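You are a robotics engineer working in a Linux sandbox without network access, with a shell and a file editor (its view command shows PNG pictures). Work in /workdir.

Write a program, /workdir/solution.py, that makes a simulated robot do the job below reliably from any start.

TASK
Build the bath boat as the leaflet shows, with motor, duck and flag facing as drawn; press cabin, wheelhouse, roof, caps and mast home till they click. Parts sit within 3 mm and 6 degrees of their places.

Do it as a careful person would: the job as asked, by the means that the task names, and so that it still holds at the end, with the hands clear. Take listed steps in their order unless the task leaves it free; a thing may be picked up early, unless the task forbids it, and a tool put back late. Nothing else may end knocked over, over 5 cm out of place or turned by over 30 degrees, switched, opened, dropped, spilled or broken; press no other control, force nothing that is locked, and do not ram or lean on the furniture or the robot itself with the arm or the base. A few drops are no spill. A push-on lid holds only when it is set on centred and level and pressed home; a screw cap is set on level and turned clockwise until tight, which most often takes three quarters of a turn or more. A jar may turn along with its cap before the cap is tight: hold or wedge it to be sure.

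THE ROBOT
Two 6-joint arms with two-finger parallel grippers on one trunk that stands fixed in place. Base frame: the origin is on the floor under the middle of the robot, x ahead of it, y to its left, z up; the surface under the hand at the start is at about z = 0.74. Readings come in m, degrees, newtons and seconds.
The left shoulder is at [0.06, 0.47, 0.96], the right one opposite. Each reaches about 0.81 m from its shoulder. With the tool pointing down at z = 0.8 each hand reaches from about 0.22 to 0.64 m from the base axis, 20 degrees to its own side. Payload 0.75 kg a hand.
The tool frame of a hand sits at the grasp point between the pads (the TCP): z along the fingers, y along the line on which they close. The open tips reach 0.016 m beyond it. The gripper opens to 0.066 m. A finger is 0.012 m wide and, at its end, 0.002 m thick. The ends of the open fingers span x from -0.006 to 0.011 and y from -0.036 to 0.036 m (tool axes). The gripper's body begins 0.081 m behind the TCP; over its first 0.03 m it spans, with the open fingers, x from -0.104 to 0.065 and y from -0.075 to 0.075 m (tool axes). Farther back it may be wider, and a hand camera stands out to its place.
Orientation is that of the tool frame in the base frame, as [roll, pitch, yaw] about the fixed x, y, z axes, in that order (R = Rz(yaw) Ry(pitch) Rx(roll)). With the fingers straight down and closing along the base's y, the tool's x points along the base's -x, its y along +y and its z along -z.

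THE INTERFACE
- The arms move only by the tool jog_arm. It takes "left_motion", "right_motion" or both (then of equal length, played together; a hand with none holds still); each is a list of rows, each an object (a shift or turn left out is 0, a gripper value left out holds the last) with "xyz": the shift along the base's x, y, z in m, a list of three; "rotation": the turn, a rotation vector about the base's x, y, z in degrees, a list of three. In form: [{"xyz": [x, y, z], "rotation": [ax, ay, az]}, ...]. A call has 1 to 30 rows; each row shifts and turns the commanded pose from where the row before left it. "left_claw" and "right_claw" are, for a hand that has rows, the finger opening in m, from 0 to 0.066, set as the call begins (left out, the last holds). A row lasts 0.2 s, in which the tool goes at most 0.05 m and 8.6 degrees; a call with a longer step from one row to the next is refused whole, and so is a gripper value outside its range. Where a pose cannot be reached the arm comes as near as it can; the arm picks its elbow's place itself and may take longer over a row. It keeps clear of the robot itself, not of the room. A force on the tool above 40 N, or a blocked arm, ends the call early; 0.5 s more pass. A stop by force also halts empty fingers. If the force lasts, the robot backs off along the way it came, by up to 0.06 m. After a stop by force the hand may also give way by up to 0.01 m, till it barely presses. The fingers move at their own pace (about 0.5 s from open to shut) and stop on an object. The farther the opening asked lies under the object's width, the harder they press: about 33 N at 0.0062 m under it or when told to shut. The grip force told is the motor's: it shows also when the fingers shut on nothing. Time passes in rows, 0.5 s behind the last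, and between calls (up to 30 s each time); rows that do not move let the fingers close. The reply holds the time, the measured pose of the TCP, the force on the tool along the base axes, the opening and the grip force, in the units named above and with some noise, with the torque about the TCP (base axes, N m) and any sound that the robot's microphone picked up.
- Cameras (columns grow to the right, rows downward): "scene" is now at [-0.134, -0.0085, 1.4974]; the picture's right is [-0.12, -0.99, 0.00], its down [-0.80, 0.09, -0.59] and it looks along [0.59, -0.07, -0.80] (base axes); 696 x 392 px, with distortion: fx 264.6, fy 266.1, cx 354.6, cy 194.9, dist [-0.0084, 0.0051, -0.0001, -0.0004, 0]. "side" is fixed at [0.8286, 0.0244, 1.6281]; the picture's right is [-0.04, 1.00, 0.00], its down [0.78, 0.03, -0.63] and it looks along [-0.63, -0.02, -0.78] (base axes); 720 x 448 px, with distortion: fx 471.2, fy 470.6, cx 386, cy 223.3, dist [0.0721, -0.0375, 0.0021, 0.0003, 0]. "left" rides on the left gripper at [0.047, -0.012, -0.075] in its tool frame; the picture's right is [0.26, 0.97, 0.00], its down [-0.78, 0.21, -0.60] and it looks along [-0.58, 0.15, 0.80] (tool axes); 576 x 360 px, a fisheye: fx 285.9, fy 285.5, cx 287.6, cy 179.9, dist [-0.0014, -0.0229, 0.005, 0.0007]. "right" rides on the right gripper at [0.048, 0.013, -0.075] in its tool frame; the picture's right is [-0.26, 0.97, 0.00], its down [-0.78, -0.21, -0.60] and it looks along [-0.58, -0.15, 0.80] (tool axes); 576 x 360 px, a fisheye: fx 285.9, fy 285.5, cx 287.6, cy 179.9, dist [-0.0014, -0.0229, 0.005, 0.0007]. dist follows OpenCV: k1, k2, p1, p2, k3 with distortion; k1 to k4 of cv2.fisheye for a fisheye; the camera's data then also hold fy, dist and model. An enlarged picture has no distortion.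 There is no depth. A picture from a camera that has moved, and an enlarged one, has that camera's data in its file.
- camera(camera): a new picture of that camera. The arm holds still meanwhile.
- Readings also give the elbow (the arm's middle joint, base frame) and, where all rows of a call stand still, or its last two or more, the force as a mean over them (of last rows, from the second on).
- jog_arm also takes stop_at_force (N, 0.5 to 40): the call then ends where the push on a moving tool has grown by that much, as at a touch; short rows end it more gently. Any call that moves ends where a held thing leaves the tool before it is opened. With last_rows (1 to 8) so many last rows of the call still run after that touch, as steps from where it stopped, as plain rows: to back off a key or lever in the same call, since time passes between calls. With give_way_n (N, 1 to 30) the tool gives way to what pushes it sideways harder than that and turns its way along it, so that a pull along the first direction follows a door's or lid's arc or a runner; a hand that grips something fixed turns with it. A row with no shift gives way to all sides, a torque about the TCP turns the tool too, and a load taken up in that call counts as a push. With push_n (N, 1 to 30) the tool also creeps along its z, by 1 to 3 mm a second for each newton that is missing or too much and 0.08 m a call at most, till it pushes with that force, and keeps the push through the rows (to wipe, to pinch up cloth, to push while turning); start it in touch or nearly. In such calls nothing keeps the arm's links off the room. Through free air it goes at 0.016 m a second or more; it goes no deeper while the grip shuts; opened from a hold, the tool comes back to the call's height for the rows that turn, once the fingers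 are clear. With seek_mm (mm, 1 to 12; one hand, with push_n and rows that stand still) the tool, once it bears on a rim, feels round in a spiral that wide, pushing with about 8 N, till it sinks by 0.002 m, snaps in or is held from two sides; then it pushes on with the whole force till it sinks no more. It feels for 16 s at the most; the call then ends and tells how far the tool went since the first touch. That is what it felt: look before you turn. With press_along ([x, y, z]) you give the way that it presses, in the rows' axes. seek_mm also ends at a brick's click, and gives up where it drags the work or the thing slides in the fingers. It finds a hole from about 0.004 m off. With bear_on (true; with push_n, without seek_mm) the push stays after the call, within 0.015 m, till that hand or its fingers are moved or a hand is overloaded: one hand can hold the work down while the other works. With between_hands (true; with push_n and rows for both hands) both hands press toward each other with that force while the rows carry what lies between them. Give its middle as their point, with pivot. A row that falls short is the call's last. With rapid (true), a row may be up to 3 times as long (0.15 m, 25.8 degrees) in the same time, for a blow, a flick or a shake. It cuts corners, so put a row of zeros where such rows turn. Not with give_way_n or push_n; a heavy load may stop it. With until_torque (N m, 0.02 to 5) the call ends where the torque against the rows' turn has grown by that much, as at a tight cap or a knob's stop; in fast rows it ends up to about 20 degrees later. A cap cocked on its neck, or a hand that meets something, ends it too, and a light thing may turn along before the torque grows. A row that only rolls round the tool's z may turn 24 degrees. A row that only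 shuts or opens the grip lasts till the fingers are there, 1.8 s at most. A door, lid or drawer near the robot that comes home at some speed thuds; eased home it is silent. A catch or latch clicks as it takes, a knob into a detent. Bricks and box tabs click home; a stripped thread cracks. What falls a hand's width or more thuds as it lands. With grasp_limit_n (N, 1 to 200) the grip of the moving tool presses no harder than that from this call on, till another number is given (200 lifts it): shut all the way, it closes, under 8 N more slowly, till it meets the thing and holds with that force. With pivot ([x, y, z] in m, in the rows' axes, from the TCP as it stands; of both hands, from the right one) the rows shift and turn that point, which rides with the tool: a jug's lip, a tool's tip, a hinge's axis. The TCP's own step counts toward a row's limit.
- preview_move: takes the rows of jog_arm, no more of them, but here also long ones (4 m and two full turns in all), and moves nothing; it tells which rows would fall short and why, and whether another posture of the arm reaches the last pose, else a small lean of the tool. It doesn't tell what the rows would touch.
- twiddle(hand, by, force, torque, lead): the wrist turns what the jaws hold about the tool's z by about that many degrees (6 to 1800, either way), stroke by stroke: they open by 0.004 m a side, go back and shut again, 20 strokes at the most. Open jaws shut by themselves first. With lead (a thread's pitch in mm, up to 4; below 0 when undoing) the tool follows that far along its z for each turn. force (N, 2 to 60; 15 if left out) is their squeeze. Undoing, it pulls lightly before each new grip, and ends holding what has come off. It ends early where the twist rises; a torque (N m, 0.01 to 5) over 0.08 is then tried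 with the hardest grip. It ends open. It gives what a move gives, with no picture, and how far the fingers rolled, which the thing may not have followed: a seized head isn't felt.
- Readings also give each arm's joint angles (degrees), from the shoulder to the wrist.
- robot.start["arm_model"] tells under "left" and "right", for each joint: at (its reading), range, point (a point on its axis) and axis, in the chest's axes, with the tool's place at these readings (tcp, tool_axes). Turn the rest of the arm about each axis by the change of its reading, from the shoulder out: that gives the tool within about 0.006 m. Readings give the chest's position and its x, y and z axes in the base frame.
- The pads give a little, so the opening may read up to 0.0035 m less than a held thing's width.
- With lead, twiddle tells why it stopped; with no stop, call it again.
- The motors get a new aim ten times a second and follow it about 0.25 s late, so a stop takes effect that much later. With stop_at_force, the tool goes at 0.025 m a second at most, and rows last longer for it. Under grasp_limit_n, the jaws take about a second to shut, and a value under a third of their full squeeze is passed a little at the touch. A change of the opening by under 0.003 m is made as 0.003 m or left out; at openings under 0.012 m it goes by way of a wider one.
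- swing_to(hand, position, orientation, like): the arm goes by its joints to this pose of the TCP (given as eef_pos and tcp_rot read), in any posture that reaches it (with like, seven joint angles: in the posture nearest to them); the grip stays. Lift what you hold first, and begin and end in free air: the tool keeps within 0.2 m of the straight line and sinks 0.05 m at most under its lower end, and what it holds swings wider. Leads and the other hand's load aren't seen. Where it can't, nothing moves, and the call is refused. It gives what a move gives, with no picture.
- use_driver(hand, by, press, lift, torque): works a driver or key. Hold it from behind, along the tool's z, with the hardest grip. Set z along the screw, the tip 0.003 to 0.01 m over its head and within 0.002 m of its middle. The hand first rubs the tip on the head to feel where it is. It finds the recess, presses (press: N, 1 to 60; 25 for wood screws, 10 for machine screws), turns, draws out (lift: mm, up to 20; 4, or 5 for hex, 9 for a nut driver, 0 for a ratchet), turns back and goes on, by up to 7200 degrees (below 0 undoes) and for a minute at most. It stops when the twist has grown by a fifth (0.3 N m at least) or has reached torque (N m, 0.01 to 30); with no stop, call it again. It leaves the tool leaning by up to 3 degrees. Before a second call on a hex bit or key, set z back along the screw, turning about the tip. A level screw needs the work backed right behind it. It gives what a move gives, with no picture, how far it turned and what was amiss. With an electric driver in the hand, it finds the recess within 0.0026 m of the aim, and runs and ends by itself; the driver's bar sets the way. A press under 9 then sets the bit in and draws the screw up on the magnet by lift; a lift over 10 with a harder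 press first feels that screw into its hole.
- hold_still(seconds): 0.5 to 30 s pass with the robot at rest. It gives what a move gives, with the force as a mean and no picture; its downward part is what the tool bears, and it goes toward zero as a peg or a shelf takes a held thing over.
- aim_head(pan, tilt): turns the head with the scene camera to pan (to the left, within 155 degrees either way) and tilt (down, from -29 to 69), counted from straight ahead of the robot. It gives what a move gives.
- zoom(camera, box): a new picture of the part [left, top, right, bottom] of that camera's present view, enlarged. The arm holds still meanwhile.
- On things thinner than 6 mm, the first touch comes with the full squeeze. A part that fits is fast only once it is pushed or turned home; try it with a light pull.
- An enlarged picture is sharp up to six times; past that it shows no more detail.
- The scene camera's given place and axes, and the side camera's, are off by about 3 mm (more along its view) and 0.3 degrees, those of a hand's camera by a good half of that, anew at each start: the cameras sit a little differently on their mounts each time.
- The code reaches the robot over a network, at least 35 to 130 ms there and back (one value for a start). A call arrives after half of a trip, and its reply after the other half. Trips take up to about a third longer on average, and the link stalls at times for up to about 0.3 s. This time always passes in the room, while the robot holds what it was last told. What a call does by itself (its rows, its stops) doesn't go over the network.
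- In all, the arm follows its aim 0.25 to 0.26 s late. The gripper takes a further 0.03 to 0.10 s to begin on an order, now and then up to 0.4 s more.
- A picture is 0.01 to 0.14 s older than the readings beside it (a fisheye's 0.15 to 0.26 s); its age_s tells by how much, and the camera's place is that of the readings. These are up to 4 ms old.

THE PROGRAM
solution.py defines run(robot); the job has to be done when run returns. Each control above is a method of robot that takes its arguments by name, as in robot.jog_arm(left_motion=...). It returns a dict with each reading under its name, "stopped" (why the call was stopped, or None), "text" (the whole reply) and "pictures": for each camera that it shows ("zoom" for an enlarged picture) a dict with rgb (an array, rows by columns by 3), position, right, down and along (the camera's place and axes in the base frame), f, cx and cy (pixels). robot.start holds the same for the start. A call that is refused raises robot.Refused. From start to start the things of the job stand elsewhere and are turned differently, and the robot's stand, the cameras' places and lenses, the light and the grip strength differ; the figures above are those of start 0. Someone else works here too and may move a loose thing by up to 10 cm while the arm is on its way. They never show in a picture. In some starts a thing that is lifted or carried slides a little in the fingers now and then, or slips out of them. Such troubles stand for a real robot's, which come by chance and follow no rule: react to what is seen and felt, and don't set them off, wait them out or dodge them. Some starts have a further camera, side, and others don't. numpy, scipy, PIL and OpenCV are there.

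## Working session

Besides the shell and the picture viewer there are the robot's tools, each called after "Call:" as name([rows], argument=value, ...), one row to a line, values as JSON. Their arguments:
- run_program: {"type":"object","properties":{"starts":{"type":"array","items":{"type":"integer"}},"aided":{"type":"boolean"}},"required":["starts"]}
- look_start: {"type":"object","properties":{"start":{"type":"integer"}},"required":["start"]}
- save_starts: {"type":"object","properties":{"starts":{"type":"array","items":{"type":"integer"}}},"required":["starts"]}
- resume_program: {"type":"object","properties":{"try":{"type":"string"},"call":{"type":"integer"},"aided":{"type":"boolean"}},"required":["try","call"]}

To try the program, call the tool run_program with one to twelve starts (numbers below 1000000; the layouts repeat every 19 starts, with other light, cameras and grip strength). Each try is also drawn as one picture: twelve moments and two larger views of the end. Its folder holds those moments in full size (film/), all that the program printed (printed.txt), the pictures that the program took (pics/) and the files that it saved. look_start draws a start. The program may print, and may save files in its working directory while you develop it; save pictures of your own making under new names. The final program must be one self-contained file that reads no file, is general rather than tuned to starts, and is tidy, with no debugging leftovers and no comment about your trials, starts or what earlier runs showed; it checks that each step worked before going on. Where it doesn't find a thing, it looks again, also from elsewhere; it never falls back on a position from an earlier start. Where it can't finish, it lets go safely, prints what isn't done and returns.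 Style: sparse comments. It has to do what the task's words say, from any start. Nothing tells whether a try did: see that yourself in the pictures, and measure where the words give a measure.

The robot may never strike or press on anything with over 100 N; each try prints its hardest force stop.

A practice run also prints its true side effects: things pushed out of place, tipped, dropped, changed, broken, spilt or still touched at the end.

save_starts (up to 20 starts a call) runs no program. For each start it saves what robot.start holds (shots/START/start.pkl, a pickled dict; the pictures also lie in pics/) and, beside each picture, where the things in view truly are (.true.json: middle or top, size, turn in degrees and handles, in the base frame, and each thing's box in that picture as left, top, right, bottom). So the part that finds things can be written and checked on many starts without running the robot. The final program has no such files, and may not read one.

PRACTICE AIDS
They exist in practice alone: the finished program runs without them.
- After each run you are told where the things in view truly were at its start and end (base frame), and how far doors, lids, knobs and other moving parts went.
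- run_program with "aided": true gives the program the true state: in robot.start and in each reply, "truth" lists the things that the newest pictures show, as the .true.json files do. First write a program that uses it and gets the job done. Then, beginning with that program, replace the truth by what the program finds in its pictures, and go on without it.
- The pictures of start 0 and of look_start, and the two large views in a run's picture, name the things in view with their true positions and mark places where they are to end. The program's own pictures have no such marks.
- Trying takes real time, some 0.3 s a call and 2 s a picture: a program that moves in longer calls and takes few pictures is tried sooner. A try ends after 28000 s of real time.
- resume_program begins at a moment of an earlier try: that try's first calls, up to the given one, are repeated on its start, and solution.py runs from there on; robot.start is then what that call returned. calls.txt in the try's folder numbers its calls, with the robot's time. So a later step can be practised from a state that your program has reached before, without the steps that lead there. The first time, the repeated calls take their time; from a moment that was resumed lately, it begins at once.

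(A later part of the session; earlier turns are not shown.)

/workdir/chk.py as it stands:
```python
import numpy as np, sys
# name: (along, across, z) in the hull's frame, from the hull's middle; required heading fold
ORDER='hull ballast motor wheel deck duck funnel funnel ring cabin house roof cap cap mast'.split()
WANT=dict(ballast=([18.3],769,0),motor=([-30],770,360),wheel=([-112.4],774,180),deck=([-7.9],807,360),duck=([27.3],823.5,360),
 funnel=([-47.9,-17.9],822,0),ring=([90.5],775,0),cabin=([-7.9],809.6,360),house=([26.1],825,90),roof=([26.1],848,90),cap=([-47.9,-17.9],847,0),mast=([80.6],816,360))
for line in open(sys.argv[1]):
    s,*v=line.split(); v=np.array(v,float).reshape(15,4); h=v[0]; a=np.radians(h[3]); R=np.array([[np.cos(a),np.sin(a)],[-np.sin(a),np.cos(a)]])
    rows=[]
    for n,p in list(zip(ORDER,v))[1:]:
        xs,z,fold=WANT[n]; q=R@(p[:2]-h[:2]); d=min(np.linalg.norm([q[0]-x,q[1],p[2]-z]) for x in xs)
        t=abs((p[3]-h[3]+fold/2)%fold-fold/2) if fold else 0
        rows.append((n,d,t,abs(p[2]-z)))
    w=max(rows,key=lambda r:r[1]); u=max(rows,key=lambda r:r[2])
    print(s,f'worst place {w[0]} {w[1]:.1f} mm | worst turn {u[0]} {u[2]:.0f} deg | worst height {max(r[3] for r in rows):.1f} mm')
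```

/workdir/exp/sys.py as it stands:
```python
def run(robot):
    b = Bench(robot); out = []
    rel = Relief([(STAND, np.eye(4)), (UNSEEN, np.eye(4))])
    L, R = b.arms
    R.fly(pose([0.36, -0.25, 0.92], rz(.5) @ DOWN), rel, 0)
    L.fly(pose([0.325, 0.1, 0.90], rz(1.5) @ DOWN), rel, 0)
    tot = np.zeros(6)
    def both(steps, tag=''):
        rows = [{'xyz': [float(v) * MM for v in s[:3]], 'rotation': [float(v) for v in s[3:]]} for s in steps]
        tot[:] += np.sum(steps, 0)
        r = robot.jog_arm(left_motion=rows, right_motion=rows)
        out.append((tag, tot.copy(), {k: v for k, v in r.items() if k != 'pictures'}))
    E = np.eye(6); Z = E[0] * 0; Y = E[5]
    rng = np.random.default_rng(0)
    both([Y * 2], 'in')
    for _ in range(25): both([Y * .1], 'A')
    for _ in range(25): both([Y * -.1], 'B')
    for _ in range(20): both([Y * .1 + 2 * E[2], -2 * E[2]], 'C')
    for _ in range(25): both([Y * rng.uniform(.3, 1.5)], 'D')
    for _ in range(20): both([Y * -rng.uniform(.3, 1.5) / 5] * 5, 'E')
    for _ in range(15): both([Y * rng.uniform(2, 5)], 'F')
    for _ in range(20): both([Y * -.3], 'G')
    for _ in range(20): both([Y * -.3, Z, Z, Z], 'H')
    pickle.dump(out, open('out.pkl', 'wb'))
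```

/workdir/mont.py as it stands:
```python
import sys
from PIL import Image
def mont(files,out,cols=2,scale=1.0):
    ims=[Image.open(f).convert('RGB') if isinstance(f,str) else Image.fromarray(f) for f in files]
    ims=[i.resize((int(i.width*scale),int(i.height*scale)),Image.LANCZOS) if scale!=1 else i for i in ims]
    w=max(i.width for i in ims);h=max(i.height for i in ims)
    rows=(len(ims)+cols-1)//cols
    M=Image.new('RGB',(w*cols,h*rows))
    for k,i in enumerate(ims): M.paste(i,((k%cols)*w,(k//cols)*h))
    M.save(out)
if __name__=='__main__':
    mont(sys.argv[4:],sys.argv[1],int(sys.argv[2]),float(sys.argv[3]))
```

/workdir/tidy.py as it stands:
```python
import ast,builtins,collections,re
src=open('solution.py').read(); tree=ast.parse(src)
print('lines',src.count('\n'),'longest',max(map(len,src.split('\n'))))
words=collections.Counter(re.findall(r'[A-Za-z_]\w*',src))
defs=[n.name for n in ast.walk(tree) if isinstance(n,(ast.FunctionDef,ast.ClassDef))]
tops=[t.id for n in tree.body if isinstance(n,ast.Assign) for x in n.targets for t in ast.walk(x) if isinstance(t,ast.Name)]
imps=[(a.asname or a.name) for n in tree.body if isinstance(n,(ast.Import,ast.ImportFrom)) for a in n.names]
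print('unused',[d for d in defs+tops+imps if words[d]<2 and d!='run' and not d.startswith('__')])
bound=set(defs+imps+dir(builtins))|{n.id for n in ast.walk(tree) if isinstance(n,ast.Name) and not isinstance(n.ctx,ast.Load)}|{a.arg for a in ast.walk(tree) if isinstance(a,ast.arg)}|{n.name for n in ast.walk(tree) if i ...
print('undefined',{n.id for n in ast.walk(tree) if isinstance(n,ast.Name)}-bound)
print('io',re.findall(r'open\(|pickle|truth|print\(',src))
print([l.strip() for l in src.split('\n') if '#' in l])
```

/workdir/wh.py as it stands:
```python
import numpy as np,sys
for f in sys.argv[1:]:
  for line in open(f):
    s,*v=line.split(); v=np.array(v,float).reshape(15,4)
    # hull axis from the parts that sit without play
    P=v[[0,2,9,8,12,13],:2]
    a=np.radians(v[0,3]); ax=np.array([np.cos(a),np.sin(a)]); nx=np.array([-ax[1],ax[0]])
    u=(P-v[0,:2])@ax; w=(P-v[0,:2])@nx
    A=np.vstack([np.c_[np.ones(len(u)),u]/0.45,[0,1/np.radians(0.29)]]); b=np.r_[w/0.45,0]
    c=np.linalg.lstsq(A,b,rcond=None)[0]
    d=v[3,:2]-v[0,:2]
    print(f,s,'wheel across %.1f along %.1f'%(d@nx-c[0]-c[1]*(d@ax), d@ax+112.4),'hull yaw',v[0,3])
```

```bash
cd /workdir; cat > e055.txt <<'E'
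139 292 -3 763 -71 298 -21 769 18 283 25 770 -71 257 103 774 109 290 4 807 -71 301 -29 824 -71 287 14 822 168 277 43 822 2 322 -88 775 -114 290 5 810 -71 301 -28 825 -72 301 -28 848 -162 287 14 847 59 277 42 847 -163 318 -79 816 -71
140 333 3 763 -45 346 -10 769 -31 312 25 770 -45 255 83 774 -45 328 9 807 -45 353 -16 824 -48 299 38 822 -56 321 16 822 2 397 -60 775 -59 328 9 810 -45 352 -15 825 135 352 -15 848 -44 321 16 847 8 299 37 847 83 390 -54 816 -46
141 282 19 763 -90 282 1 769 132 282 48 770 -90 281 131 774 -90 282 27 807 -89 283 -8 824 -88 282 66 822 83 283 37 822 -125 283 -72 775 166 282 26 810 -90 283 -7 825 91 283 -7 848 90 282 36 847 -27 282 66 847 -32 283 -62 816 -89
142 343 -20 763 -151 328 -29 769 127 369 -6 770 -151 441 33 774 -151 350 -16 807 -151 319 -33 824 -154 385 3 822 -78 359 -11 822 93 264 -64 775 -106 350 -16 810 -151 320 -32 825 28 320 -32 848 -62 385 3 847 162 358 -11 847 -29 272 -58 816 -151
143 334 -10 763 -87 336 -29 769 98 333 20 770 -87 331 101 774 94 334 -3 807 -87 335 -38 824 -87 332 37 822 -42 334 7 822 145 340 -101 775 -10 334 -3 810 -87 336 -37 825 93 336 -37 848 -178 332 37 847 84 333 7 847 21 339 -91 816 -86
144 295 -39 763 -103 291 -57 769 -88 302 -10 770 -103 321 70 774 77 297 -31 807 -104 288 -65 824 -101 299 -22 822 -13 306 8 822 165 275 -127 775 92 297 -31 810 -103 288 -64 825 76 288 -64 848 -14 299 -21 847 60 306 8 847 56 277 -117 816 -102
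145 293 -2 763 -73 298 -20 769 -68 284 26 770 -71 261 105 774 -73 291 5 807 -72 301 -28 824 -70 279 43 822 179 288 14 822 -17 320 -89 775 -27 291 5 810 -73 301 -27 825 -162 301 -27 848 -162 279 43 847 -99 288 14 847 -120 317 -79 816 -72
146 324 -25 763 -37 340 -36 769 81 301 -7 770 -37 235 41 774 -37 319 -21 807 -36 347 -41 824 -36 286 3 822 -56 310 -15 822 179 397 -80 775 160 318 -21 810 -37 346 -41 825 144 346 -41 848 143 286 3 847 -11 310 -15 847 -129 389 -74 816 -35
147 331 -16 763 -14 348 -21 769 -69 303 -9 770 -14 223 12 774 -15 324 -15 807 -15 358 -23 824 -17 285 -5 822 150 314 -12 822 133 419 -40 775 -59 324 -14 810 -15 357 -23 825 166 357 -23 848 -104 314 -12 847 -165 285 -4 847 142 409 -37 816 -13
148 324 4 763 -29 341 -5 769 -148 298 19 770 -29 228 61 774 151 318 8 807 -30 348 -9 824 -30 308 13 822 174 283 28 822 153 403 -40 775 -89 318 8 810 -29 347 -9 825 60 347 -9 848 150 309 13 847 -48 283 28 847 79 395 -35 816 -30
149 314 -29 763 1 333 -29 769 -148 285 -30 770 1 203 -33 774 -179 307 -30 807 0 342 -30 824 0 297 -30 822 63 267 -31 822 -108 404 -27 775 123 307 -30 810 1 341 -30 825 -90 341 -30 848 -90 297 -30 847 64 267 -30 847 -95 395 -28 816 1
150 352 -16 763 -87 353 -35 769 -156 351 13 770 -87 347 95 774 -87 351 -8 807 -88 352 -44 823 -88 350 31 822 -55 351 1 822 161 356 -107 775 108 352 -9 809 -87 352 -42 825 1 352 -42 848 91 351 1 847 -130 350 31 847 56 356 -97 816 -87
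E
python3 chk.py e055.txt; python3 wh.py e055.txt; cmp solution.py sol_054.py && cmp solution.py runs/055_start150/solution.py && echo "final = tested"; for d in runs/055_start*; do echo -n "$d printed: $(wc -c < $d/printed.txt) bytes; "; echo "left-the-tool/snap notes: $(grep -ciE 'left the tool|snap|thud' $d/calls.txt)"; done; head -5 runs/055_start143/calls.txt | cut -c1-200; python3 tidy.py | head -4
```

```text
139 worst place wheel 1.6 mm | worst turn house 1 deg | worst height 0.5 mm
140 worst place wheel 1.6 mm | worst turn duck 3 deg | worst height 0.5 mm
141 worst place duck 1.2 mm | worst turn duck 2 deg | worst height 0.5 mm
142 worst place wheel 1.5 mm | worst turn duck 3 deg | worst height 0.5 mm
143 worst place wheel 3.1 mm | worst turn wheel 1 deg | worst height 0.5 mm
144 worst place house 1.2 mm | worst turn duck 2 deg | worst height 0.5 mm
145 worst place funnel 1.1 mm | worst turn duck 3 deg | worst height 0.5 mm
146 worst place wheel 1.8 mm | worst turn mast 2 deg | worst height 0.5 mm
147 worst place ring 2.1 mm | worst turn duck 3 deg | worst height 0.5 mm
148 worst place wheel 3.4 mm | worst turn deck 1 deg | worst height 0.5 mm
149 worst place wheel 2.5 mm | worst turn deck 1 deg | worst height 0.5 mm
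150 worst place duck 1.7 mm | worst turn house 2 deg | worst height 0.6 mm
e055.txt 139 wheel across 0.9 along 0.8 hull yaw -71.0
e055.txt 140 wheel across 1.1 along 0.7 hull yaw -45.0
e055.txt 141 wheel across -0.6 along 0.4 hull yaw -90.0
e055.txt 142 wheel across 1.2 along 1.0 hull yaw -151.0
e055.txt 143 wheel across 2.8 along 1.4 hull yaw -87.0
e055.txt 144 wheel across 0.8 along 0.3 hull yaw -103.0
e055.txt 145 wheel across 1.1 along 0.7 hull yaw -73.0
e055.txt 146 wheel across -0.6 along 1.6 hull yaw -37.0
e055.txt 147 wheel across 0.1 along 0.8 hull yaw -14.0
e055.txt 148 wheel across 2.3 along 0.8 hull yaw -29.0
e055.txt 149 wheel across -1.3 along 1.3 hull yaw 1.0
e055.txt 150 wheel across 0.1 along 1.3 hull yaw -87.0
final = tested
runs/055_start139 printed: 0 bytes; left-the-tool/snap notes: 0
runs/055_start140 printed: 0 bytes; left-the-tool/snap notes: 0
runs/055_start141 printed: 0 bytes; left-the-tool/snap notes: 0
runs/055_start142 printed: 0 bytes; left-the-tool/snap notes: 0
runs/055_start143 printed: 0 bytes; left-the-tool/snap notes: 0
runs/055_start144 printed: 0 bytes; left-the-tool/snap notes: 0
runs/055_start145 printed: 0 bytes; left-the-tool/snap notes: 0
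runs/055_start146 printed: 0 bytes; left-the-tool/snap notes: 0
runs/055_start147 printed: 0 bytes; left-the-tool/snap notes: 0
runs/055_start148 printed: 0 bytes; left-the-tool/snap notes: 0
runs/055_start149 printed: 0 bytes; left-the-tool/snap notes: 0
runs/055_start150 printed: 0 bytes; left-the-tool/snap notes: 0
1 1.8 s jog_arm
2 5.0 s jog_arm
3 7.0 s jog_arm
4 10.8 s jog_arm
5 11.9 s aim_head
lines 2805 longest 132
unused []
undefined set()
io ['print(']
```

View /workdir/runs/055_start143/film.png

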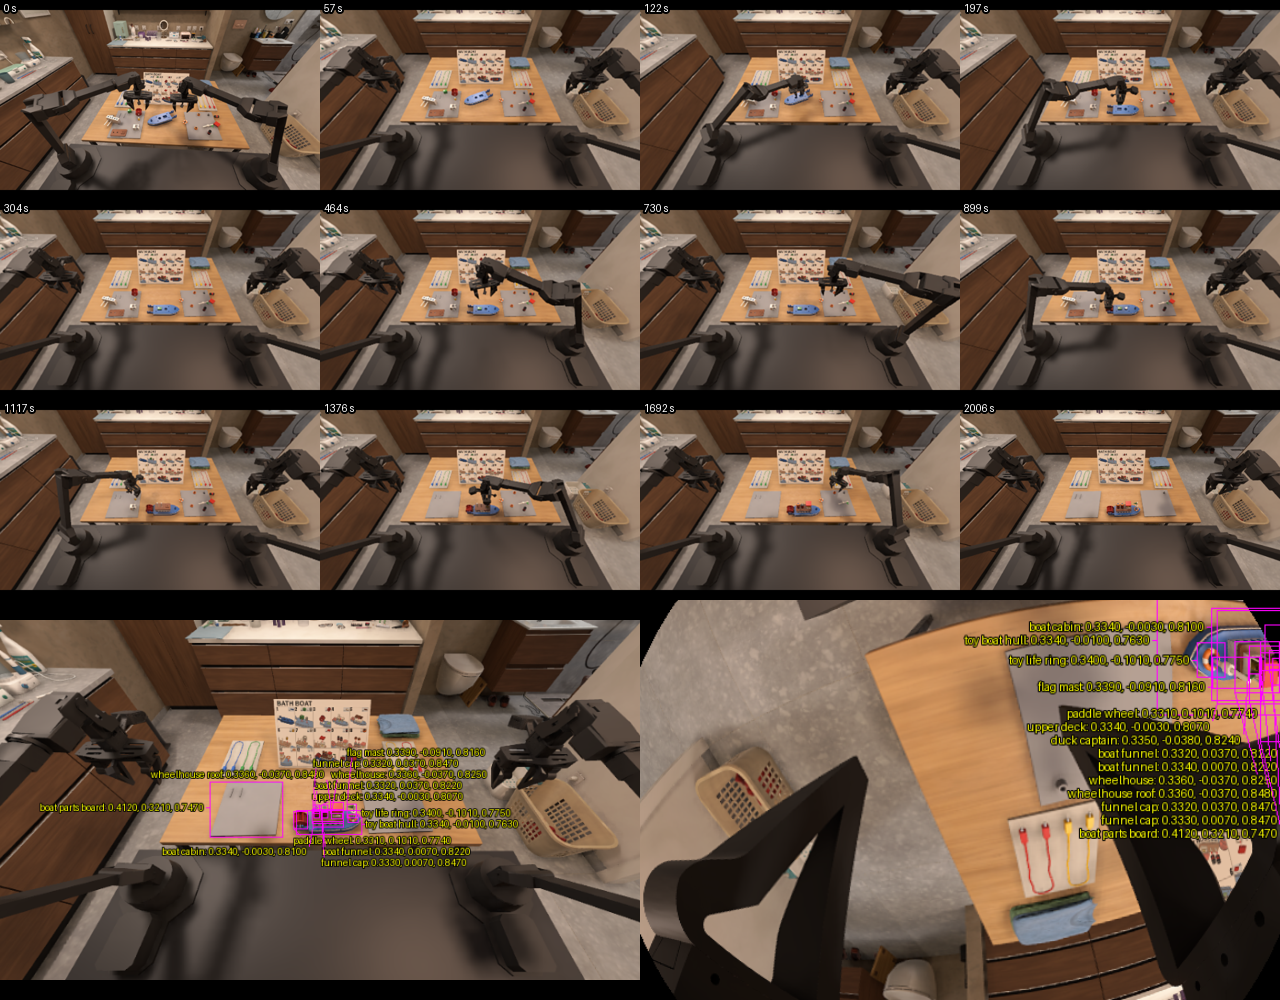

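```bash
cd /workdir; cmp solution.py sol_054.py && echo same; ls runs | tail -15; ls runs/055_start143 runs/055_start143/pics | tail -30; cat e055.txt; cat wh.py; cat chk.py
```

```text
same
053_start35
053_start36
053_start37
055_start139
055_start140
055_start141
055_start142
055_start143
055_start144
055_start145
055_start146
055_start147
055_start148
055_start149
055_start150
899_zoom.json
899_zoom.png
913_zoom.json
913_zoom.png
916_zoom.json
916_zoom.png
919_zoom.json
919_zoom.png
936_zoom.json
936_zoom.png
941_zoom.json
941_zoom.png
945_zoom.json
945_zoom.png
957_zoom.json
957_zoom.png
960_zoom.json
960_zoom.png
963_zoom.json
963_zoom.png
972_zoom.json
972_zoom.png
981_zoom.json
981_zoom.png
985_zoom.json
985_zoom.png
989_zoom.json
989_zoom.png
994_zoom.json
994_zoom.png
139 292 -3 763 -71 298 -21 769 18 283 25 770 -71 257 103 774 109 290 4 807 -71 301 -29 824 -71 287 14 822 168 277 43 822 2 322 -88 775 -114 290 5 810 -71 301 -28 825 -72 301 -28 848 -162 287 14 847 59 277 42 847 -163 318 -79 816 -71
140 333 3 763 -45 346 -10 769 -31 312 25 770 -45 255 83 774 -45 328 9 807 -45 353 -16 824 -48 299 38 822 -56 321 16 822 2 397 -60 775 -59 328 9 810 -45 352 -15 825 135 352 -15 848 -44 321 16 847 8 299 37 847 83 390 -54 816 -46
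141 282 19 763 -90 282 1 769 132 282 48 770 -90 281 131 774 -90 282 27 807 -89 283 -8 824 -88 282 66 822 83 283 37 822 -125 283 -72 775 166 282 26 810 -90 283 -7 825 91 283 -7 848 90 282 36 847 -27 282 66 847 -32 283 -62 816 -89
142 343 -20 763 -151 328 -29 769 127 369 -6 770 -151 441 33 774 -151 350 -16 807 -151 319 -33 824 -154 385 3 822 -78 359 -11 822 93 264 -64 775 -106 350 -16 810 -151 320 -32 825 28 320 -32 848 -62 385 3 847 162 358 -11 847 -29 272 -58 816 -151
143 334 -10 763 -87 336 -29 769 98 333 20 770 -87 331 101 774 94 334 -3 807 -87 335 -38 824 -87 332 37 822 -42 334 7 822 145 340 -101 775 -10 334 -3 810 -87 336 -37 825 93 336 -37 848 -178 332 37 847 84 333 7 847 21 339 -91 816 -86
144 295 -39 763 -103 291 -57 769 -88 302 -10 770 -103 321 70 774 77 297 -31 807 -104 288 -65 824 -101 299 -22 822 -13 306 8 822 165 275 -127 775 92 297 -31 810 -103 288 -64 825 76 288 -64 848 -14 299 -21 847 60 306 8 847 56 277 -117 816 -102
145 293 -2 763 -73 298 -20 769 -68 284 26 770 -71 261 105 774 -73 291 5 807 -72 301 -28 824 -70 279 43 822 179 288 14 822 -17 320 -89 775 -27 291 5 810 -73 301 -27 825 -162 301 -27 848 -162 279 43 847 -99 288 14 847 -120 317 -79 816 -72
146 324 -25 763 -37 340 -36 769 81 301 -7 770 -37 235 41 774 -37 319 -21 807 -36 347 -41 824 -36 286 3 822 -56 310 -15 822 179 397 -80 775 160 318 -21 810 -37 346 -41 825 144 346 -41 848 143 286 3 847 -11 310 -15 847 -129 389 -74 816 -35
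147 331 -16 763 -14 348 -21 769 -69 303 -9 770 -14 223 12 774 -15 324 -15 807 -15 358 -23 824 -17 285 -5 822 150 314 -12 822 133 419 -40 775 -59 324 -14 810 -15 357 -23 825 166 357 -23 848 -104 314 -12 847 -165 285 -4 847 142 409 -37 816 -13
148 324 4 763 -29 341 -5 769 -148 298 19 770 -29 228 61 774 151 318 8 807 -30 348 -9 824 -30 308 13 822 174 283 28 822 153 403 -40 775 -89 318 8 810 -29 347 -9 825 60 347 -9 848 150 309 13 847 -48 283 28 847 79 395 -35 816 -30
149 314 -29 763 1 333 -29 769 -148 285 -30 770 1 203 -33 774 -179 307 -30 807 0 342 -30 824 0 297 -30 822 63 267 -31 822 -108 404 -27 775 123 307 -30 810 1 341 -30 825 -90 341 -30 848 -90 297 -30 847 64 267 -30 847 -95 395 -28 816 1
150 352 -16 763 -87 353 -35 769 -156 351 13 770 -87 347 95 774 -87 351 -8 807 -88 352 -44 823 -88 350 31 822 -55 351 1 822 161 356 -107 775 108 352 -9 809 -87 352 -42 825 1 352 -42 848 91 351 1 847 -130 350 31 847 56 356 -97 816 -87
import numpy as np,sys
for f in sys.argv[1:]:
  for line in open(f):
    s,*v=line.split(); v=np.array(v,float).reshape(15,4)
    # hull axis from the parts that sit without play
    P=v[[0,2,9,8,12,13],:2]
    a=np.radians(v[0,3]); ax=np.array([np.cos(a),np.sin(a)]); nx=np.array([-ax[1],ax[0]])
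    u=(P-v[0,:2])@ax; w=(P-v[0,:2])@nx
    A=np.vstack([np.c_[np.ones(len(u)),u]/0.45,[0,1/np.radians(0.29)]]); b=np.r_[w/0.45,0]
    c=np.linalg.lstsq(A,b,rcond=None)[0]
    d=v[3,:2]-v[0,:2]
    print(f,s,'wheel across %.1f along %.1f'%(d@nx-c[0]-c[1]*(d@ax), d@ax+112.4),'hull yaw',v[0,3])
import numpy as np, sys
# name: (along, across, z) in the hull's frame, from the hull's middle; required heading fold
ORDER='hull ballast motor wheel deck duck funnel funnel ring cabin house roof cap cap mast'.split()
WANT=dict(ballast=([18.3],769,0),motor=([-30],770,360),wheel=([-112.4],774,180),deck=([-7.9],807,360),duck=([27.3],823.5,360),
 funnel=([-47.9,-17.9],822,0),ring=([90.5],775,0),cabin=([-7.9],809.6,360),house=([26.1],825,90),roof=([26.1],848,90),cap=([-47.9,-17.9],847,0),mast=([80.6],816,360))
for line in open(sys.argv[1]):
    s,*v=line.split(); v=np.array(v,float).reshape(15,4); h=v[0]; a=np.radians(h[3]); R=np.array([[np.cos(a),np.sin(a)],[-np.sin(a),np.cos(a)]])
    rows=[]
    for n,p in list(zip(ORDER,v))[1:]:
        xs,z,fold=WANT[n]; q=R@(p[:2]-h[:2]); d=min(np.linalg.norm([q[0]-x,q[1],p[2]-z]) for x in xs)
        t=abs((p[3]-h[3]+fold/2)%fold-fold/2) if fold else 0
        rows.append((n,d,t,abs(p[2]-z)))
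    w=max(rows,key=lambda r:r[1]); u=max(rows,key=lambda r:r[2])
    print(s,f'worst place {w[0]} {w[1]:.1f} mm | worst turn {u[0]} {u[2]:.0f} deg | worst height {max(r[3] for r in rows):.1f} mm')
```

```bash
cd /workdir; grep -n "def mind_wheel" -A70 src/p_job.py; grep -n "def sits" -A50 src/p_job.py; wc -l src/*.py
```

```text
545:    def mind_wheel(self):
546-        """The paddle wheel can creep along its axle while the boat is worked on."""
547-        wheel = self.the(WHEEL)
548-        wheel.built = wheel.sure = False
549-        for _ in range(3):
550-            try:
551-                if wheel.known and not wheel.sure:
552-                    self.revisit(wheel)
553-            except Trouble:
554-                self.recover()
555-        wheel.built = wheel.known and abs(self.misfit(wheel, WHEEL_SEAT)[1]) < 0.0018
556-        if not wheel.built:
557-            self.install(WHEEL_SEAT)
558-
559-    def build(self):
560-        self.survey()
561-        self.caution = 0
562-        self.berth()
563-        for seat in STEPS:
564-            self.install(seat)
565-        self.mind_wheel()
566-
567-    def finish(self):
568-        """Leaves both hands empty and clear."""
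569-        for _ in range(3):
570-            try:
571-                if self.hold:
572-                    self.locate()
573-                    self.let_go()
574-                for arm in self.arms:
575-                    self.park(arm)
576-                return
577-            except Trouble:
578-                self.recover()
579-
580-
581-def run(robot):
582-    builder = Builder(robot)
583-    try:
584-        builder.build()
585-    except Trouble as trouble:
586-        left = [thing.name for thing in builder.things[1:] if not thing.built]
587-        print(f"The boat is not finished: {trouble}. Not fitted: {', '.join(left)}.")
588-    builder.finish()
490:    def sits(self, part, seat, play=0.0):
491-        off, askew = self.misfit(part, seat), 3.3 if part.kind is DUCK else 4.5
492-        near = norm(off[:2]) < 0.0018 + play and abs(off[2]) < 0.003 and norm(off[3:]) < askew * DEG
493-        return near and part.parent is self.the(seat.mate)
494-
495-    def advance(self, part, seat):
496-        """One move of a part toward its seat. Tells whether it was the one that should bring it home."""
497-        if not self.hold and norm(self.hull.middle - self.moored) > 0.04:
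498-            self.berth()
499-        self.locate(part, self.hull)
500-        move = None if self.hold and part.doubted else self.next_move(part, seat)
501-        if not move and self.hold:
502-            self.let_go()
503-            return False
504-        if not move:
505-            self.revisit(part)
506-            raise Trouble(f"no way to take the {part.name} to its place")
507-        self.move = move
508-        if not self.hold:
509-            seated, stays = part.parent is not None, move.final and self.sits(part, seat, seat.play)
510-            if not self.pick(part, move):
511-                return False
512-            if stays and seat.play:
513-                self.slide(Placing(part, move, seat, self.the(seat.mate)))
514-                return True
515-            if not stays:
516-                self.lift(move.arm, seat.clear + 0.012 if seated else 0.02)
517-        if norm((self.the(seat.mate).T @ seat.local)[:3, 3] - move.goal[:3, 3]) < 0.04:
518-            self.insert(part, move, seat)
519-        else:
520-            self.set_down(part, move)
521-        return move.final
522-
523-    def install(self, seat):
524-        self.move, self.shunned, presses, reason = None, [], 0, "it does not sit right"
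525-        for _ in range(10):
526-            part = min((t for t in self.things if t.kind is seat.kind and not t.built),
527-                       key=lambda t: (not t.parent, t in self.given_up and not t.known, t.known, norm(t.middle - self.hull.middle)))
528-            duck_first = seat.kind is WHEELHOUSE and not self.the(DUCK).built
529-            if duck_first and not self.hold:
530-                self.install(DUCK_SEAT)
531-            try:
532-                if duck_first and self.hold:
533-                    self.let_go()
534-                elif self.advance(part, seat) and self.sits(part, seat):
535-                    presses, reason = presses + 1, "it does not click"
536-                    part.built = not seat.clicks or (presses > 1 and self.misfit(part, seat)[2] < 0.0008)
537-            except Trouble as trouble:
538-                reason = str(trouble)
539-                self.recover()
540-            if part.built or (part.snapped and not self.hold):
    99 src/a_math.py
   108 src/b_shape.py
    59 src/c_colour.py
   286 src/c_parts.py
   204 src/d_view.py
   112 src/e_fit.py
   191 src/f_find.py
    54 src/k_kin.py
   143 src/l_belief.py
   274 src/m_plan.py
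   219 src/n_arm.py
   468 src/o_eyes.py
   588 src/p_job.py
  2805 total
```

```bash
cd /workdir; ls runs/055_start143 runs/055_start143/film; tail -40 runs/055_start143/calls.txt | cut -c1-220; head -c 600 shots/0/pics/000_scene.true.json; ls e0*.txt; python3 wh.py e055.txt
```

```text
runs/055_start143:
calls.txt
film
film.png
pics
printed.txt
solution.py

runs/055_start143/film:
00_0s.png
01_57s.png
02_122s.png
03_197s.png
04_304s.png
05_464s.png
06_730s.png
07_899s.png
08_1117s.png
09_1376s.png
10_1692s.png
11_2006s.png
1080 1938.1 s jog_arm
1081 1939.9 s jog_arm
1082 1940.0 s zoom
1083 1941.7 s jog_arm
1084 1943.2 s jog_arm
1085 1944.8 s jog_arm
1086 1946.4 s jog_arm
1087 1948.4 s jog_arm
1088 1950.4 s jog_arm
1089 1952.6 s jog_arm
1090 1954.0 s jog_arm
1091 1954.0 s zoom
1092 1956.4 s jog_arm
1093 1960.8 s jog_arm
1094 1966.2 s jog_arm
1095 1968.3 s jog_arm
1096 1968.4 s zoom
1097 1970.3 s jog_arm
1098 1973.4 s jog_arm
1099 1975.0 s jog_arm
1100 1975.1 s zoom
1101 1976.8 s jog_arm
1102 1978.1 s jog_arm
1103 1979.9 s jog_arm
1104 1980.0 s zoom
1105 1981.6 s jog_arm
1106 1983.2 s jog_arm
1107 1985.2 s jog_arm
1108 1987.0 s jog_arm
1109 1988.3 s jog_arm
1110 1989.9 s jog_arm
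1111 1991.3 s jog_arm
1112 1992.9 s jog_arm
1113 1994.2 s jog_arm
1114 1996.2 s jog_arm
1115 1998.4 s jog_arm
1116 1999.8 s jog_arm
1117 1999.8 s zoom
1118 2002.2 s jog_arm
1119 2006.1 s jog_arm
{"time_s": 0.0, "things": [{"name": "toy boat hull", "centre": [0.431, -0.016, 0.763], "size": [0.251, 0.084, 0.046], "yaw": 97.0, "tilt": 0, "foot_top_z": [0.74, 0.786], "box": [300, 174, 374, 207]}, {"name": "ballast weight", "centre": [0.375, 0.171, 0.763], "size": [0.022, 0.022, 0.03], "yaw": -109.0, "tilt": 0, "foot_top_z": [0.748, 0.778], "box": [277, 204, 286, 215]}, {"name": "clockwork motor", "centre": [0.302, 0.204, 0.764], "size": [0.032, 0.024, 0.032], "yaw": -26.0, "tilt": 0, "foot_top_z": [0.748, 0.78], "box": [263, 222, 276, 237]}, {"name": "paddle wheel", "centre": [0.444, 0.45e032.txt
e034.txt
e036.txt
e039.txt
e040.txt
e041.txt
e042.txt
e050.txt
e055.txt
e055.txt 139 wheel across 0.9 along 0.8 hull yaw -71.0
e055.txt 140 wheel across 1.1 along 0.7 hull yaw -45.0
e055.txt 141 wheel across -0.6 along 0.4 hull yaw -90.0
e055.txt 142 wheel across 1.2 along 1.0 hull yaw -151.0
e055.txt 143 wheel across 2.8 along 1.4 hull yaw -87.0
e055.txt 144 wheel across 0.8 along 0.3 hull yaw -103.0
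e055.txt 145 wheel across 1.1 along 0.7 hull yaw -73.0
e055.txt 146 wheel across -0.6 along 1.6 hull yaw -37.0
e055.txt 147 wheel across 0.1 along 0.8 hull yaw -14.0
e055.txt 148 wheel across 2.3 along 0.8 hull yaw -29.0
e055.txt 149 wheel across -1.3 along 1.3 hull yaw 1.0
e055.txt 150 wheel across 0.1 along 1.3 hull yaw -87.0
```

```bash
cd /workdir; grep -n -i "wheel\b\|WHEEL" src/*.py | cut -c1-220; cat wheel3.py | head -70; cat wheelstat.py | head -50
```

```text
src/c_parts.py:38:def wheel_shape():
src/c_parts.py:82:def wheelhouse_shape():
src/c_parts.py:235:WHEEL = Kind("paddle wheel", wheel_shape(), RED,
src/c_parts.py:248:WHEELHOUSE = Kind("wheelhouse", wheelhouse_shape(), WHITE,
src/c_parts.py:278:WHEEL_SEAT = Seat(WHEEL, HULL, (-112.5, 0, 34.1), 14, R=rx(90 * DEG), clear=38, play=4.2)
src/c_parts.py:281:STEPS = [Seat(MOTOR, HULL, (-30.1, 0, 14), 16), Seat(BALLAST, HULL, (18.2, 0, 14), 16), WHEEL_SEAT,
src/c_parts.py:283:         Seat(WHEELHOUSE, DECK, (34, 0, 8), 6, True, clear=24), Seat(ROOF, WHEELHOUSE, (0, 0, 35.6), 6.4, True),
src/o_eyes.py:5:SEARCH_ORDER = (HULL, DECK, WHEEL, CABIN, ROOF, MOTOR, CAP, CAP, RING, DUCK, MAST, WHEELHOUSE, FUNNEL, FUNNEL, BALLAST)
src/p_job.py:18:        self.lead = shape.middle + up * ((shape.convex - shape.middle) @ up).min() * (part.kind is not WHEEL)
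src/p_job.py:261:            if part.kind is WHEELHOUSE and self.retakes < 2:
src/p_job.py:267:        if placing.height > (0.003 if clicks else 0.008 if part.kind is WHEEL else 0.006) and not arm.clicked:
src/p_job.py:302:        """The wheelhouse can brush the beak on its way down; then it comes off again, and the duck is set anew."""
src/p_job.py:374:                deck.loosen(doubts(0.5, 0, 0, 1.5 if mate.kind in (DECK, WHEELHOUSE) else 0.7))
src/p_job.py:400:            play = 2.0 if part.kind is WHEEL else 0.6
src/p_job.py:528:            duck_first = seat.kind is WHEELHOUSE and not self.the(DUCK).built
src/p_job.py:545:    def mind_wheel(self):
src/p_job.py:546:        """The paddle wheel can creep along its axle while the boat is worked on."""
src/p_job.py:547:        wheel = self.the(WHEEL)
src/p_job.py:548:        wheel.built = wheel.sure = False
src/p_job.py:551:                if wheel.known and not wheel.sure:
src/p_job.py:552:                    self.revisit(wheel)
src/p_job.py:555:        wheel.built = wheel.known and abs(self.misfit(wheel, WHEEL_SEAT)[1]) < 0.0018
src/p_job.py:556:        if not wheel.built:
src/p_job.py:557:            self.install(WHEEL_SEAT)
src/p_job.py:565:        self.mind_wheel()
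import sys,json,glob,numpy as np
from PIL import Image
exec(open('solution.py').read())
def pic(p):
    d=json.load(open(p+'.json')); d['rgb']=np.array(Image.open(p+'.png').convert('RGB')); return d
run=sys.argv[1]; x,y,yaw=map(float,sys.argv[2].split(','))
ims=[]
for n in sys.argv[3:]:
    v=View(pic(f'runs/{run}/pics/{n}_zoom'))
    H0=pose([0,0,0],rz(yaw*DEG)); H0=shifted(H0,np.r_[x*MM,y*MM,TABLE]-middle(HULL.shape,H0)*[1,1,0])
    nb=int(n)>400
    def grp(H): return [(HULL.shape,H)]+[(s.kind.shape,H@s.local) for s in (STEPS[3:4] if nb else STEPS[:2])]+[(DECK.shape,H@STEPS[3].local@STEPS[4].local)]*(int(n)>455)
    wheel=lambda H,a=0:(WHEEL.shape,H@STEPS[2].local@pose(R=rz(a*DEG)))
    best=None
    for dy in (-6,0,6):
      for dz in (-.008,0,.008):
        H=shifted(H0@pose(R=rz(dy*DEG)),dz*EZ)
        g=best_shift(v.reduced(5),grp(H),[wheel(H)],18)[1][0][1]
        f=Fit(v,grp(g),doubts(8,8,4,4),[wheel(g)],24); f=Fit(v,grp(f.T),doubts(4,4,2,2),[wheel(f.T)],8)
        if best is None or f.edges>best.edges: best=f
    H=best.T
    fw=max((Fit(v,[wheel(H,a)],doubts(3,1,3,2),grp(H),12) for a in range(0,45,7)),key=lambda f:f.edges)
    print(n,'hull e%.2f n%d wheel e%.2f n%d'%(best.edges,best.length,fw.edges,fw.length),((inv(H)@fw.T)[:3,3]*1e3-[-112.5,0,34.1]).round(1),'axle',(fw.T[:3,2]@H[:3,:3]/DEG).round(1)[[0,2]])
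    im=v.rgb.copy()
    for f in (best,fw):
        for p in v.project(f.outline.P)[0]: cv2.circle(im,(int(p[0]),int(p[1])),1,(0,255,0),-1)
    ims.append(im)
from mont import mont
mont(ims,'t.png',3,0.8)
import pickle,glob,sys,re,numpy as np
np.set_printoptions(precision=1,suppress=True,linewidth=200)
for d in sorted(sum([glob.glob(f'runs/{r}_start*') for r in sys.argv[1:]],[])):
    steps=[(int(m[2]),m[1]) for m in re.finditer(r'STEP \d+ (.*) call (\d+)',open(d+'/log.txt').read())]
    out=[];last=None
    for f in sorted(glob.glob(d+'/look*.pkl')):
        p=pickle.load(open(f,'rb')); t={u['name']:u for u in p['truth'] or []}
        if 'paddle wheel' in t and 'toy boat hull' in t:
            h,w=t['toy boat hull'],t['paddle wheel']; a=np.radians(h['yaw']); q=(np.array(w['centre'])-h['centre'])[:2]*1000
            al,ac=q@[np.cos(a),np.sin(a)],q@[-np.sin(a),np.cos(a)]
            if abs(al+112.4)<3 and abs(ac)<6 and w['centre'][2]<0.7755:
                st=[n for c,n in steps if c<=p['call']][-1]
                if last is None or abs(ac-last)>0.35: out.append(f"{st}@{p['call']}:{ac:+.1f}"); last=ac
                end=ac
    print(d[5:],' '.join(out),'| end %+.1f'%end if out else '')
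```

```bash
cd /workdir; export OMP_NUM_THREADS=1 OPENBLAS_NUM_THREADS=1; for s in 143 148; do ls runs/055_start$s/pics/*.png | sed 's/.*\///' | sort -n | tail -6 | tr '\n' ' '; echo; done; python3 mont.py t.png 3 0.7 $(for s in 143 148; do ls runs/055_start$s/pics/*.png | sed 's/.*\///' | sort -n | tail -3 | sed "s#^#runs/055_start$s/pics/#"; done); sed -n 30,50p src/c_parts.py; sed -n 1,29p src/c_parts.py; sed -n 230,240p src/c_parts.py
```

```text
1144_zoom.png 1153_zoom.png 1158_zoom.png 1163_zoom.png 1167_zoom.png 1180_zoom.png 
999_zoom.png 1002_zoom.png 1005_zoom.png 1015_zoom.png 1025_zoom.png 1029_zoom.png 
    s = Shape().prism([(rect(-14.5, 14.5, -10.5, 10.5), 0), (body, 3), (body, 30)], GREEN)
    return s.loft([level(gear, 30), level(gear, 32.3), level(0 * gear - [7, 0], 32.3)], WHITE)


def ballast_shape():
    return Shape().lathe([(0, 0), (9.5, 0), (11, 1.5), (11, 28.8), (9.5, 30.3), (0, 30.3)], STEEL)


def wheel_shape():
    s = Shape().lathe([(5.5, -19), (5.5, 19)], RED, n=16)
    for T in (None, pose(R=rx(math.pi))):
        s.lathe([(0, 19.1), (27, 19.1), (27, 22), (0, 22)], RED, T, n=40)
        s.lathe([(3, 22), (3, 34.5), (2.4, 35), (0, 35)], STEEL, T, n=16)
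    for k in range(8):
        s.box(4, 26, -1, 1, -19.1, 19.1, RED, pose(R=rz(k * 45 * DEG)))
    return s


def cabin_shape():
    outer, inner = rect(-55, 55, -28, 28), rect(-52.3, 52.3, -25.3, 25.3)
    s = Shape().loft([level(inner, 23), level(inner, 0), level(outer, 0), level(outer, 26)], WHITE)


# ---------------------------------------------------------------- the kit

def hull_shape():
    half = [(-80, -42), (55.4, -42), (85.5, -35), (110.5, -19)]
    outline = np.array(half + [(125.4, 0)] + [(x, -y) for x, y in half[::-1]])
    pockets = [rect(-47.1, -13.1, -13, 13), circle(12, 18.2)]
    s = Shape().loft([level(outline, 0), level(outline, 30)], BLUE)
    s.cover(outline, 30, BLUE, pockets).cover(outline, 0, BLUE, up=False)
    for pocket in pockets:
        s.loft([level(pocket, 30), level(pocket, 14)], BLUE).cover(pocket, 14, BLUE)
    for x, y in itertools.product((-56.9, 40.9), (-21.7, 21.7)):
        s.prism([(square(2.95, x, y), 30), (square(2.95, x, y), 34.2), (square(1.5, x, y), 37.3)], BLUE)
    s.lathe([(7.8, 30), (7.8, 46.3), (4.4, 46.3), (4.4, 30), (0, 30)], BLUE, pose([90.4, 0, 0]))
    for y in ((-32.1, -26.2), (26.2, 32.1)):
        s.box(-125.7, -80, *y, 12.8, 31.1, BLUE)
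        for foot, tip in (((-125.7, -116.2), (-125.7, -119)), ((-108.9, -99.5), (-106.1, -99.5))):
            s.prism([(rect(*foot, *y), 31.1), (rect(*foot, *y), 40.1), (rect(*tip, *y), 45.3)], BLUE)
    rail = outline + 0.55 * unit(outline - np.c_[np.minimum(outline[:, 0], 70), np.zeros(9)])
    rail[[0, -1], 0] += 1.5
    for a, b in zip(rail, rail[1:]):
        s.lathe([(1.2, 0), (1.2, norm(b - a))], WHITE, pose([*a, 22.3], align(EZ, np.r_[b - a, 0])), n=12)
    return s


def motor_shape():
    body = rect(-16, 16, -12, 12)
    gear = circle(1, n=24) * np.where(np.arange(24) % 2, 7.1, 5.8)[:, None] - [7, 0]
             [(0, 0), *SIDES, (180, 0)],
             twins=[about([0, 0, 15], ry(a * 90 * DEG) @ rz(b * math.pi)) for a in range(4) for b in (0, 1)][1:])
BALLAST = Kind("ballast", ballast_shape(), STEEL,
               all_round(21.5, 22) + all_round(8.5, 22) + all_round(15, 22, builds=False) + end_to_end(30.3),
               [(0, 0), (90, 0)], (24, 24), True)
WHEEL = Kind("paddle wheel", wheel_shape(), RED,
             [Grip(rz(a * DEG) @ [19.5, 0, 0], EZ, 44) for a in range(0, 360, 15)]
             + all_round(29, 6, builds=False) + all_round(-29, 6, builds=False),
             [(90, 0), (90, 22), (26, 0), (26, 22)], (8, 24), True, spins(15, 30))
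CABIN = Kind("cabin", cabin_shape(), WHITE,
             [Grip([0, 0, 14], EY, 56)] + [Grip([-25, 0, z], EX, 37.8, builds=False) for z in (40, 52)],
```

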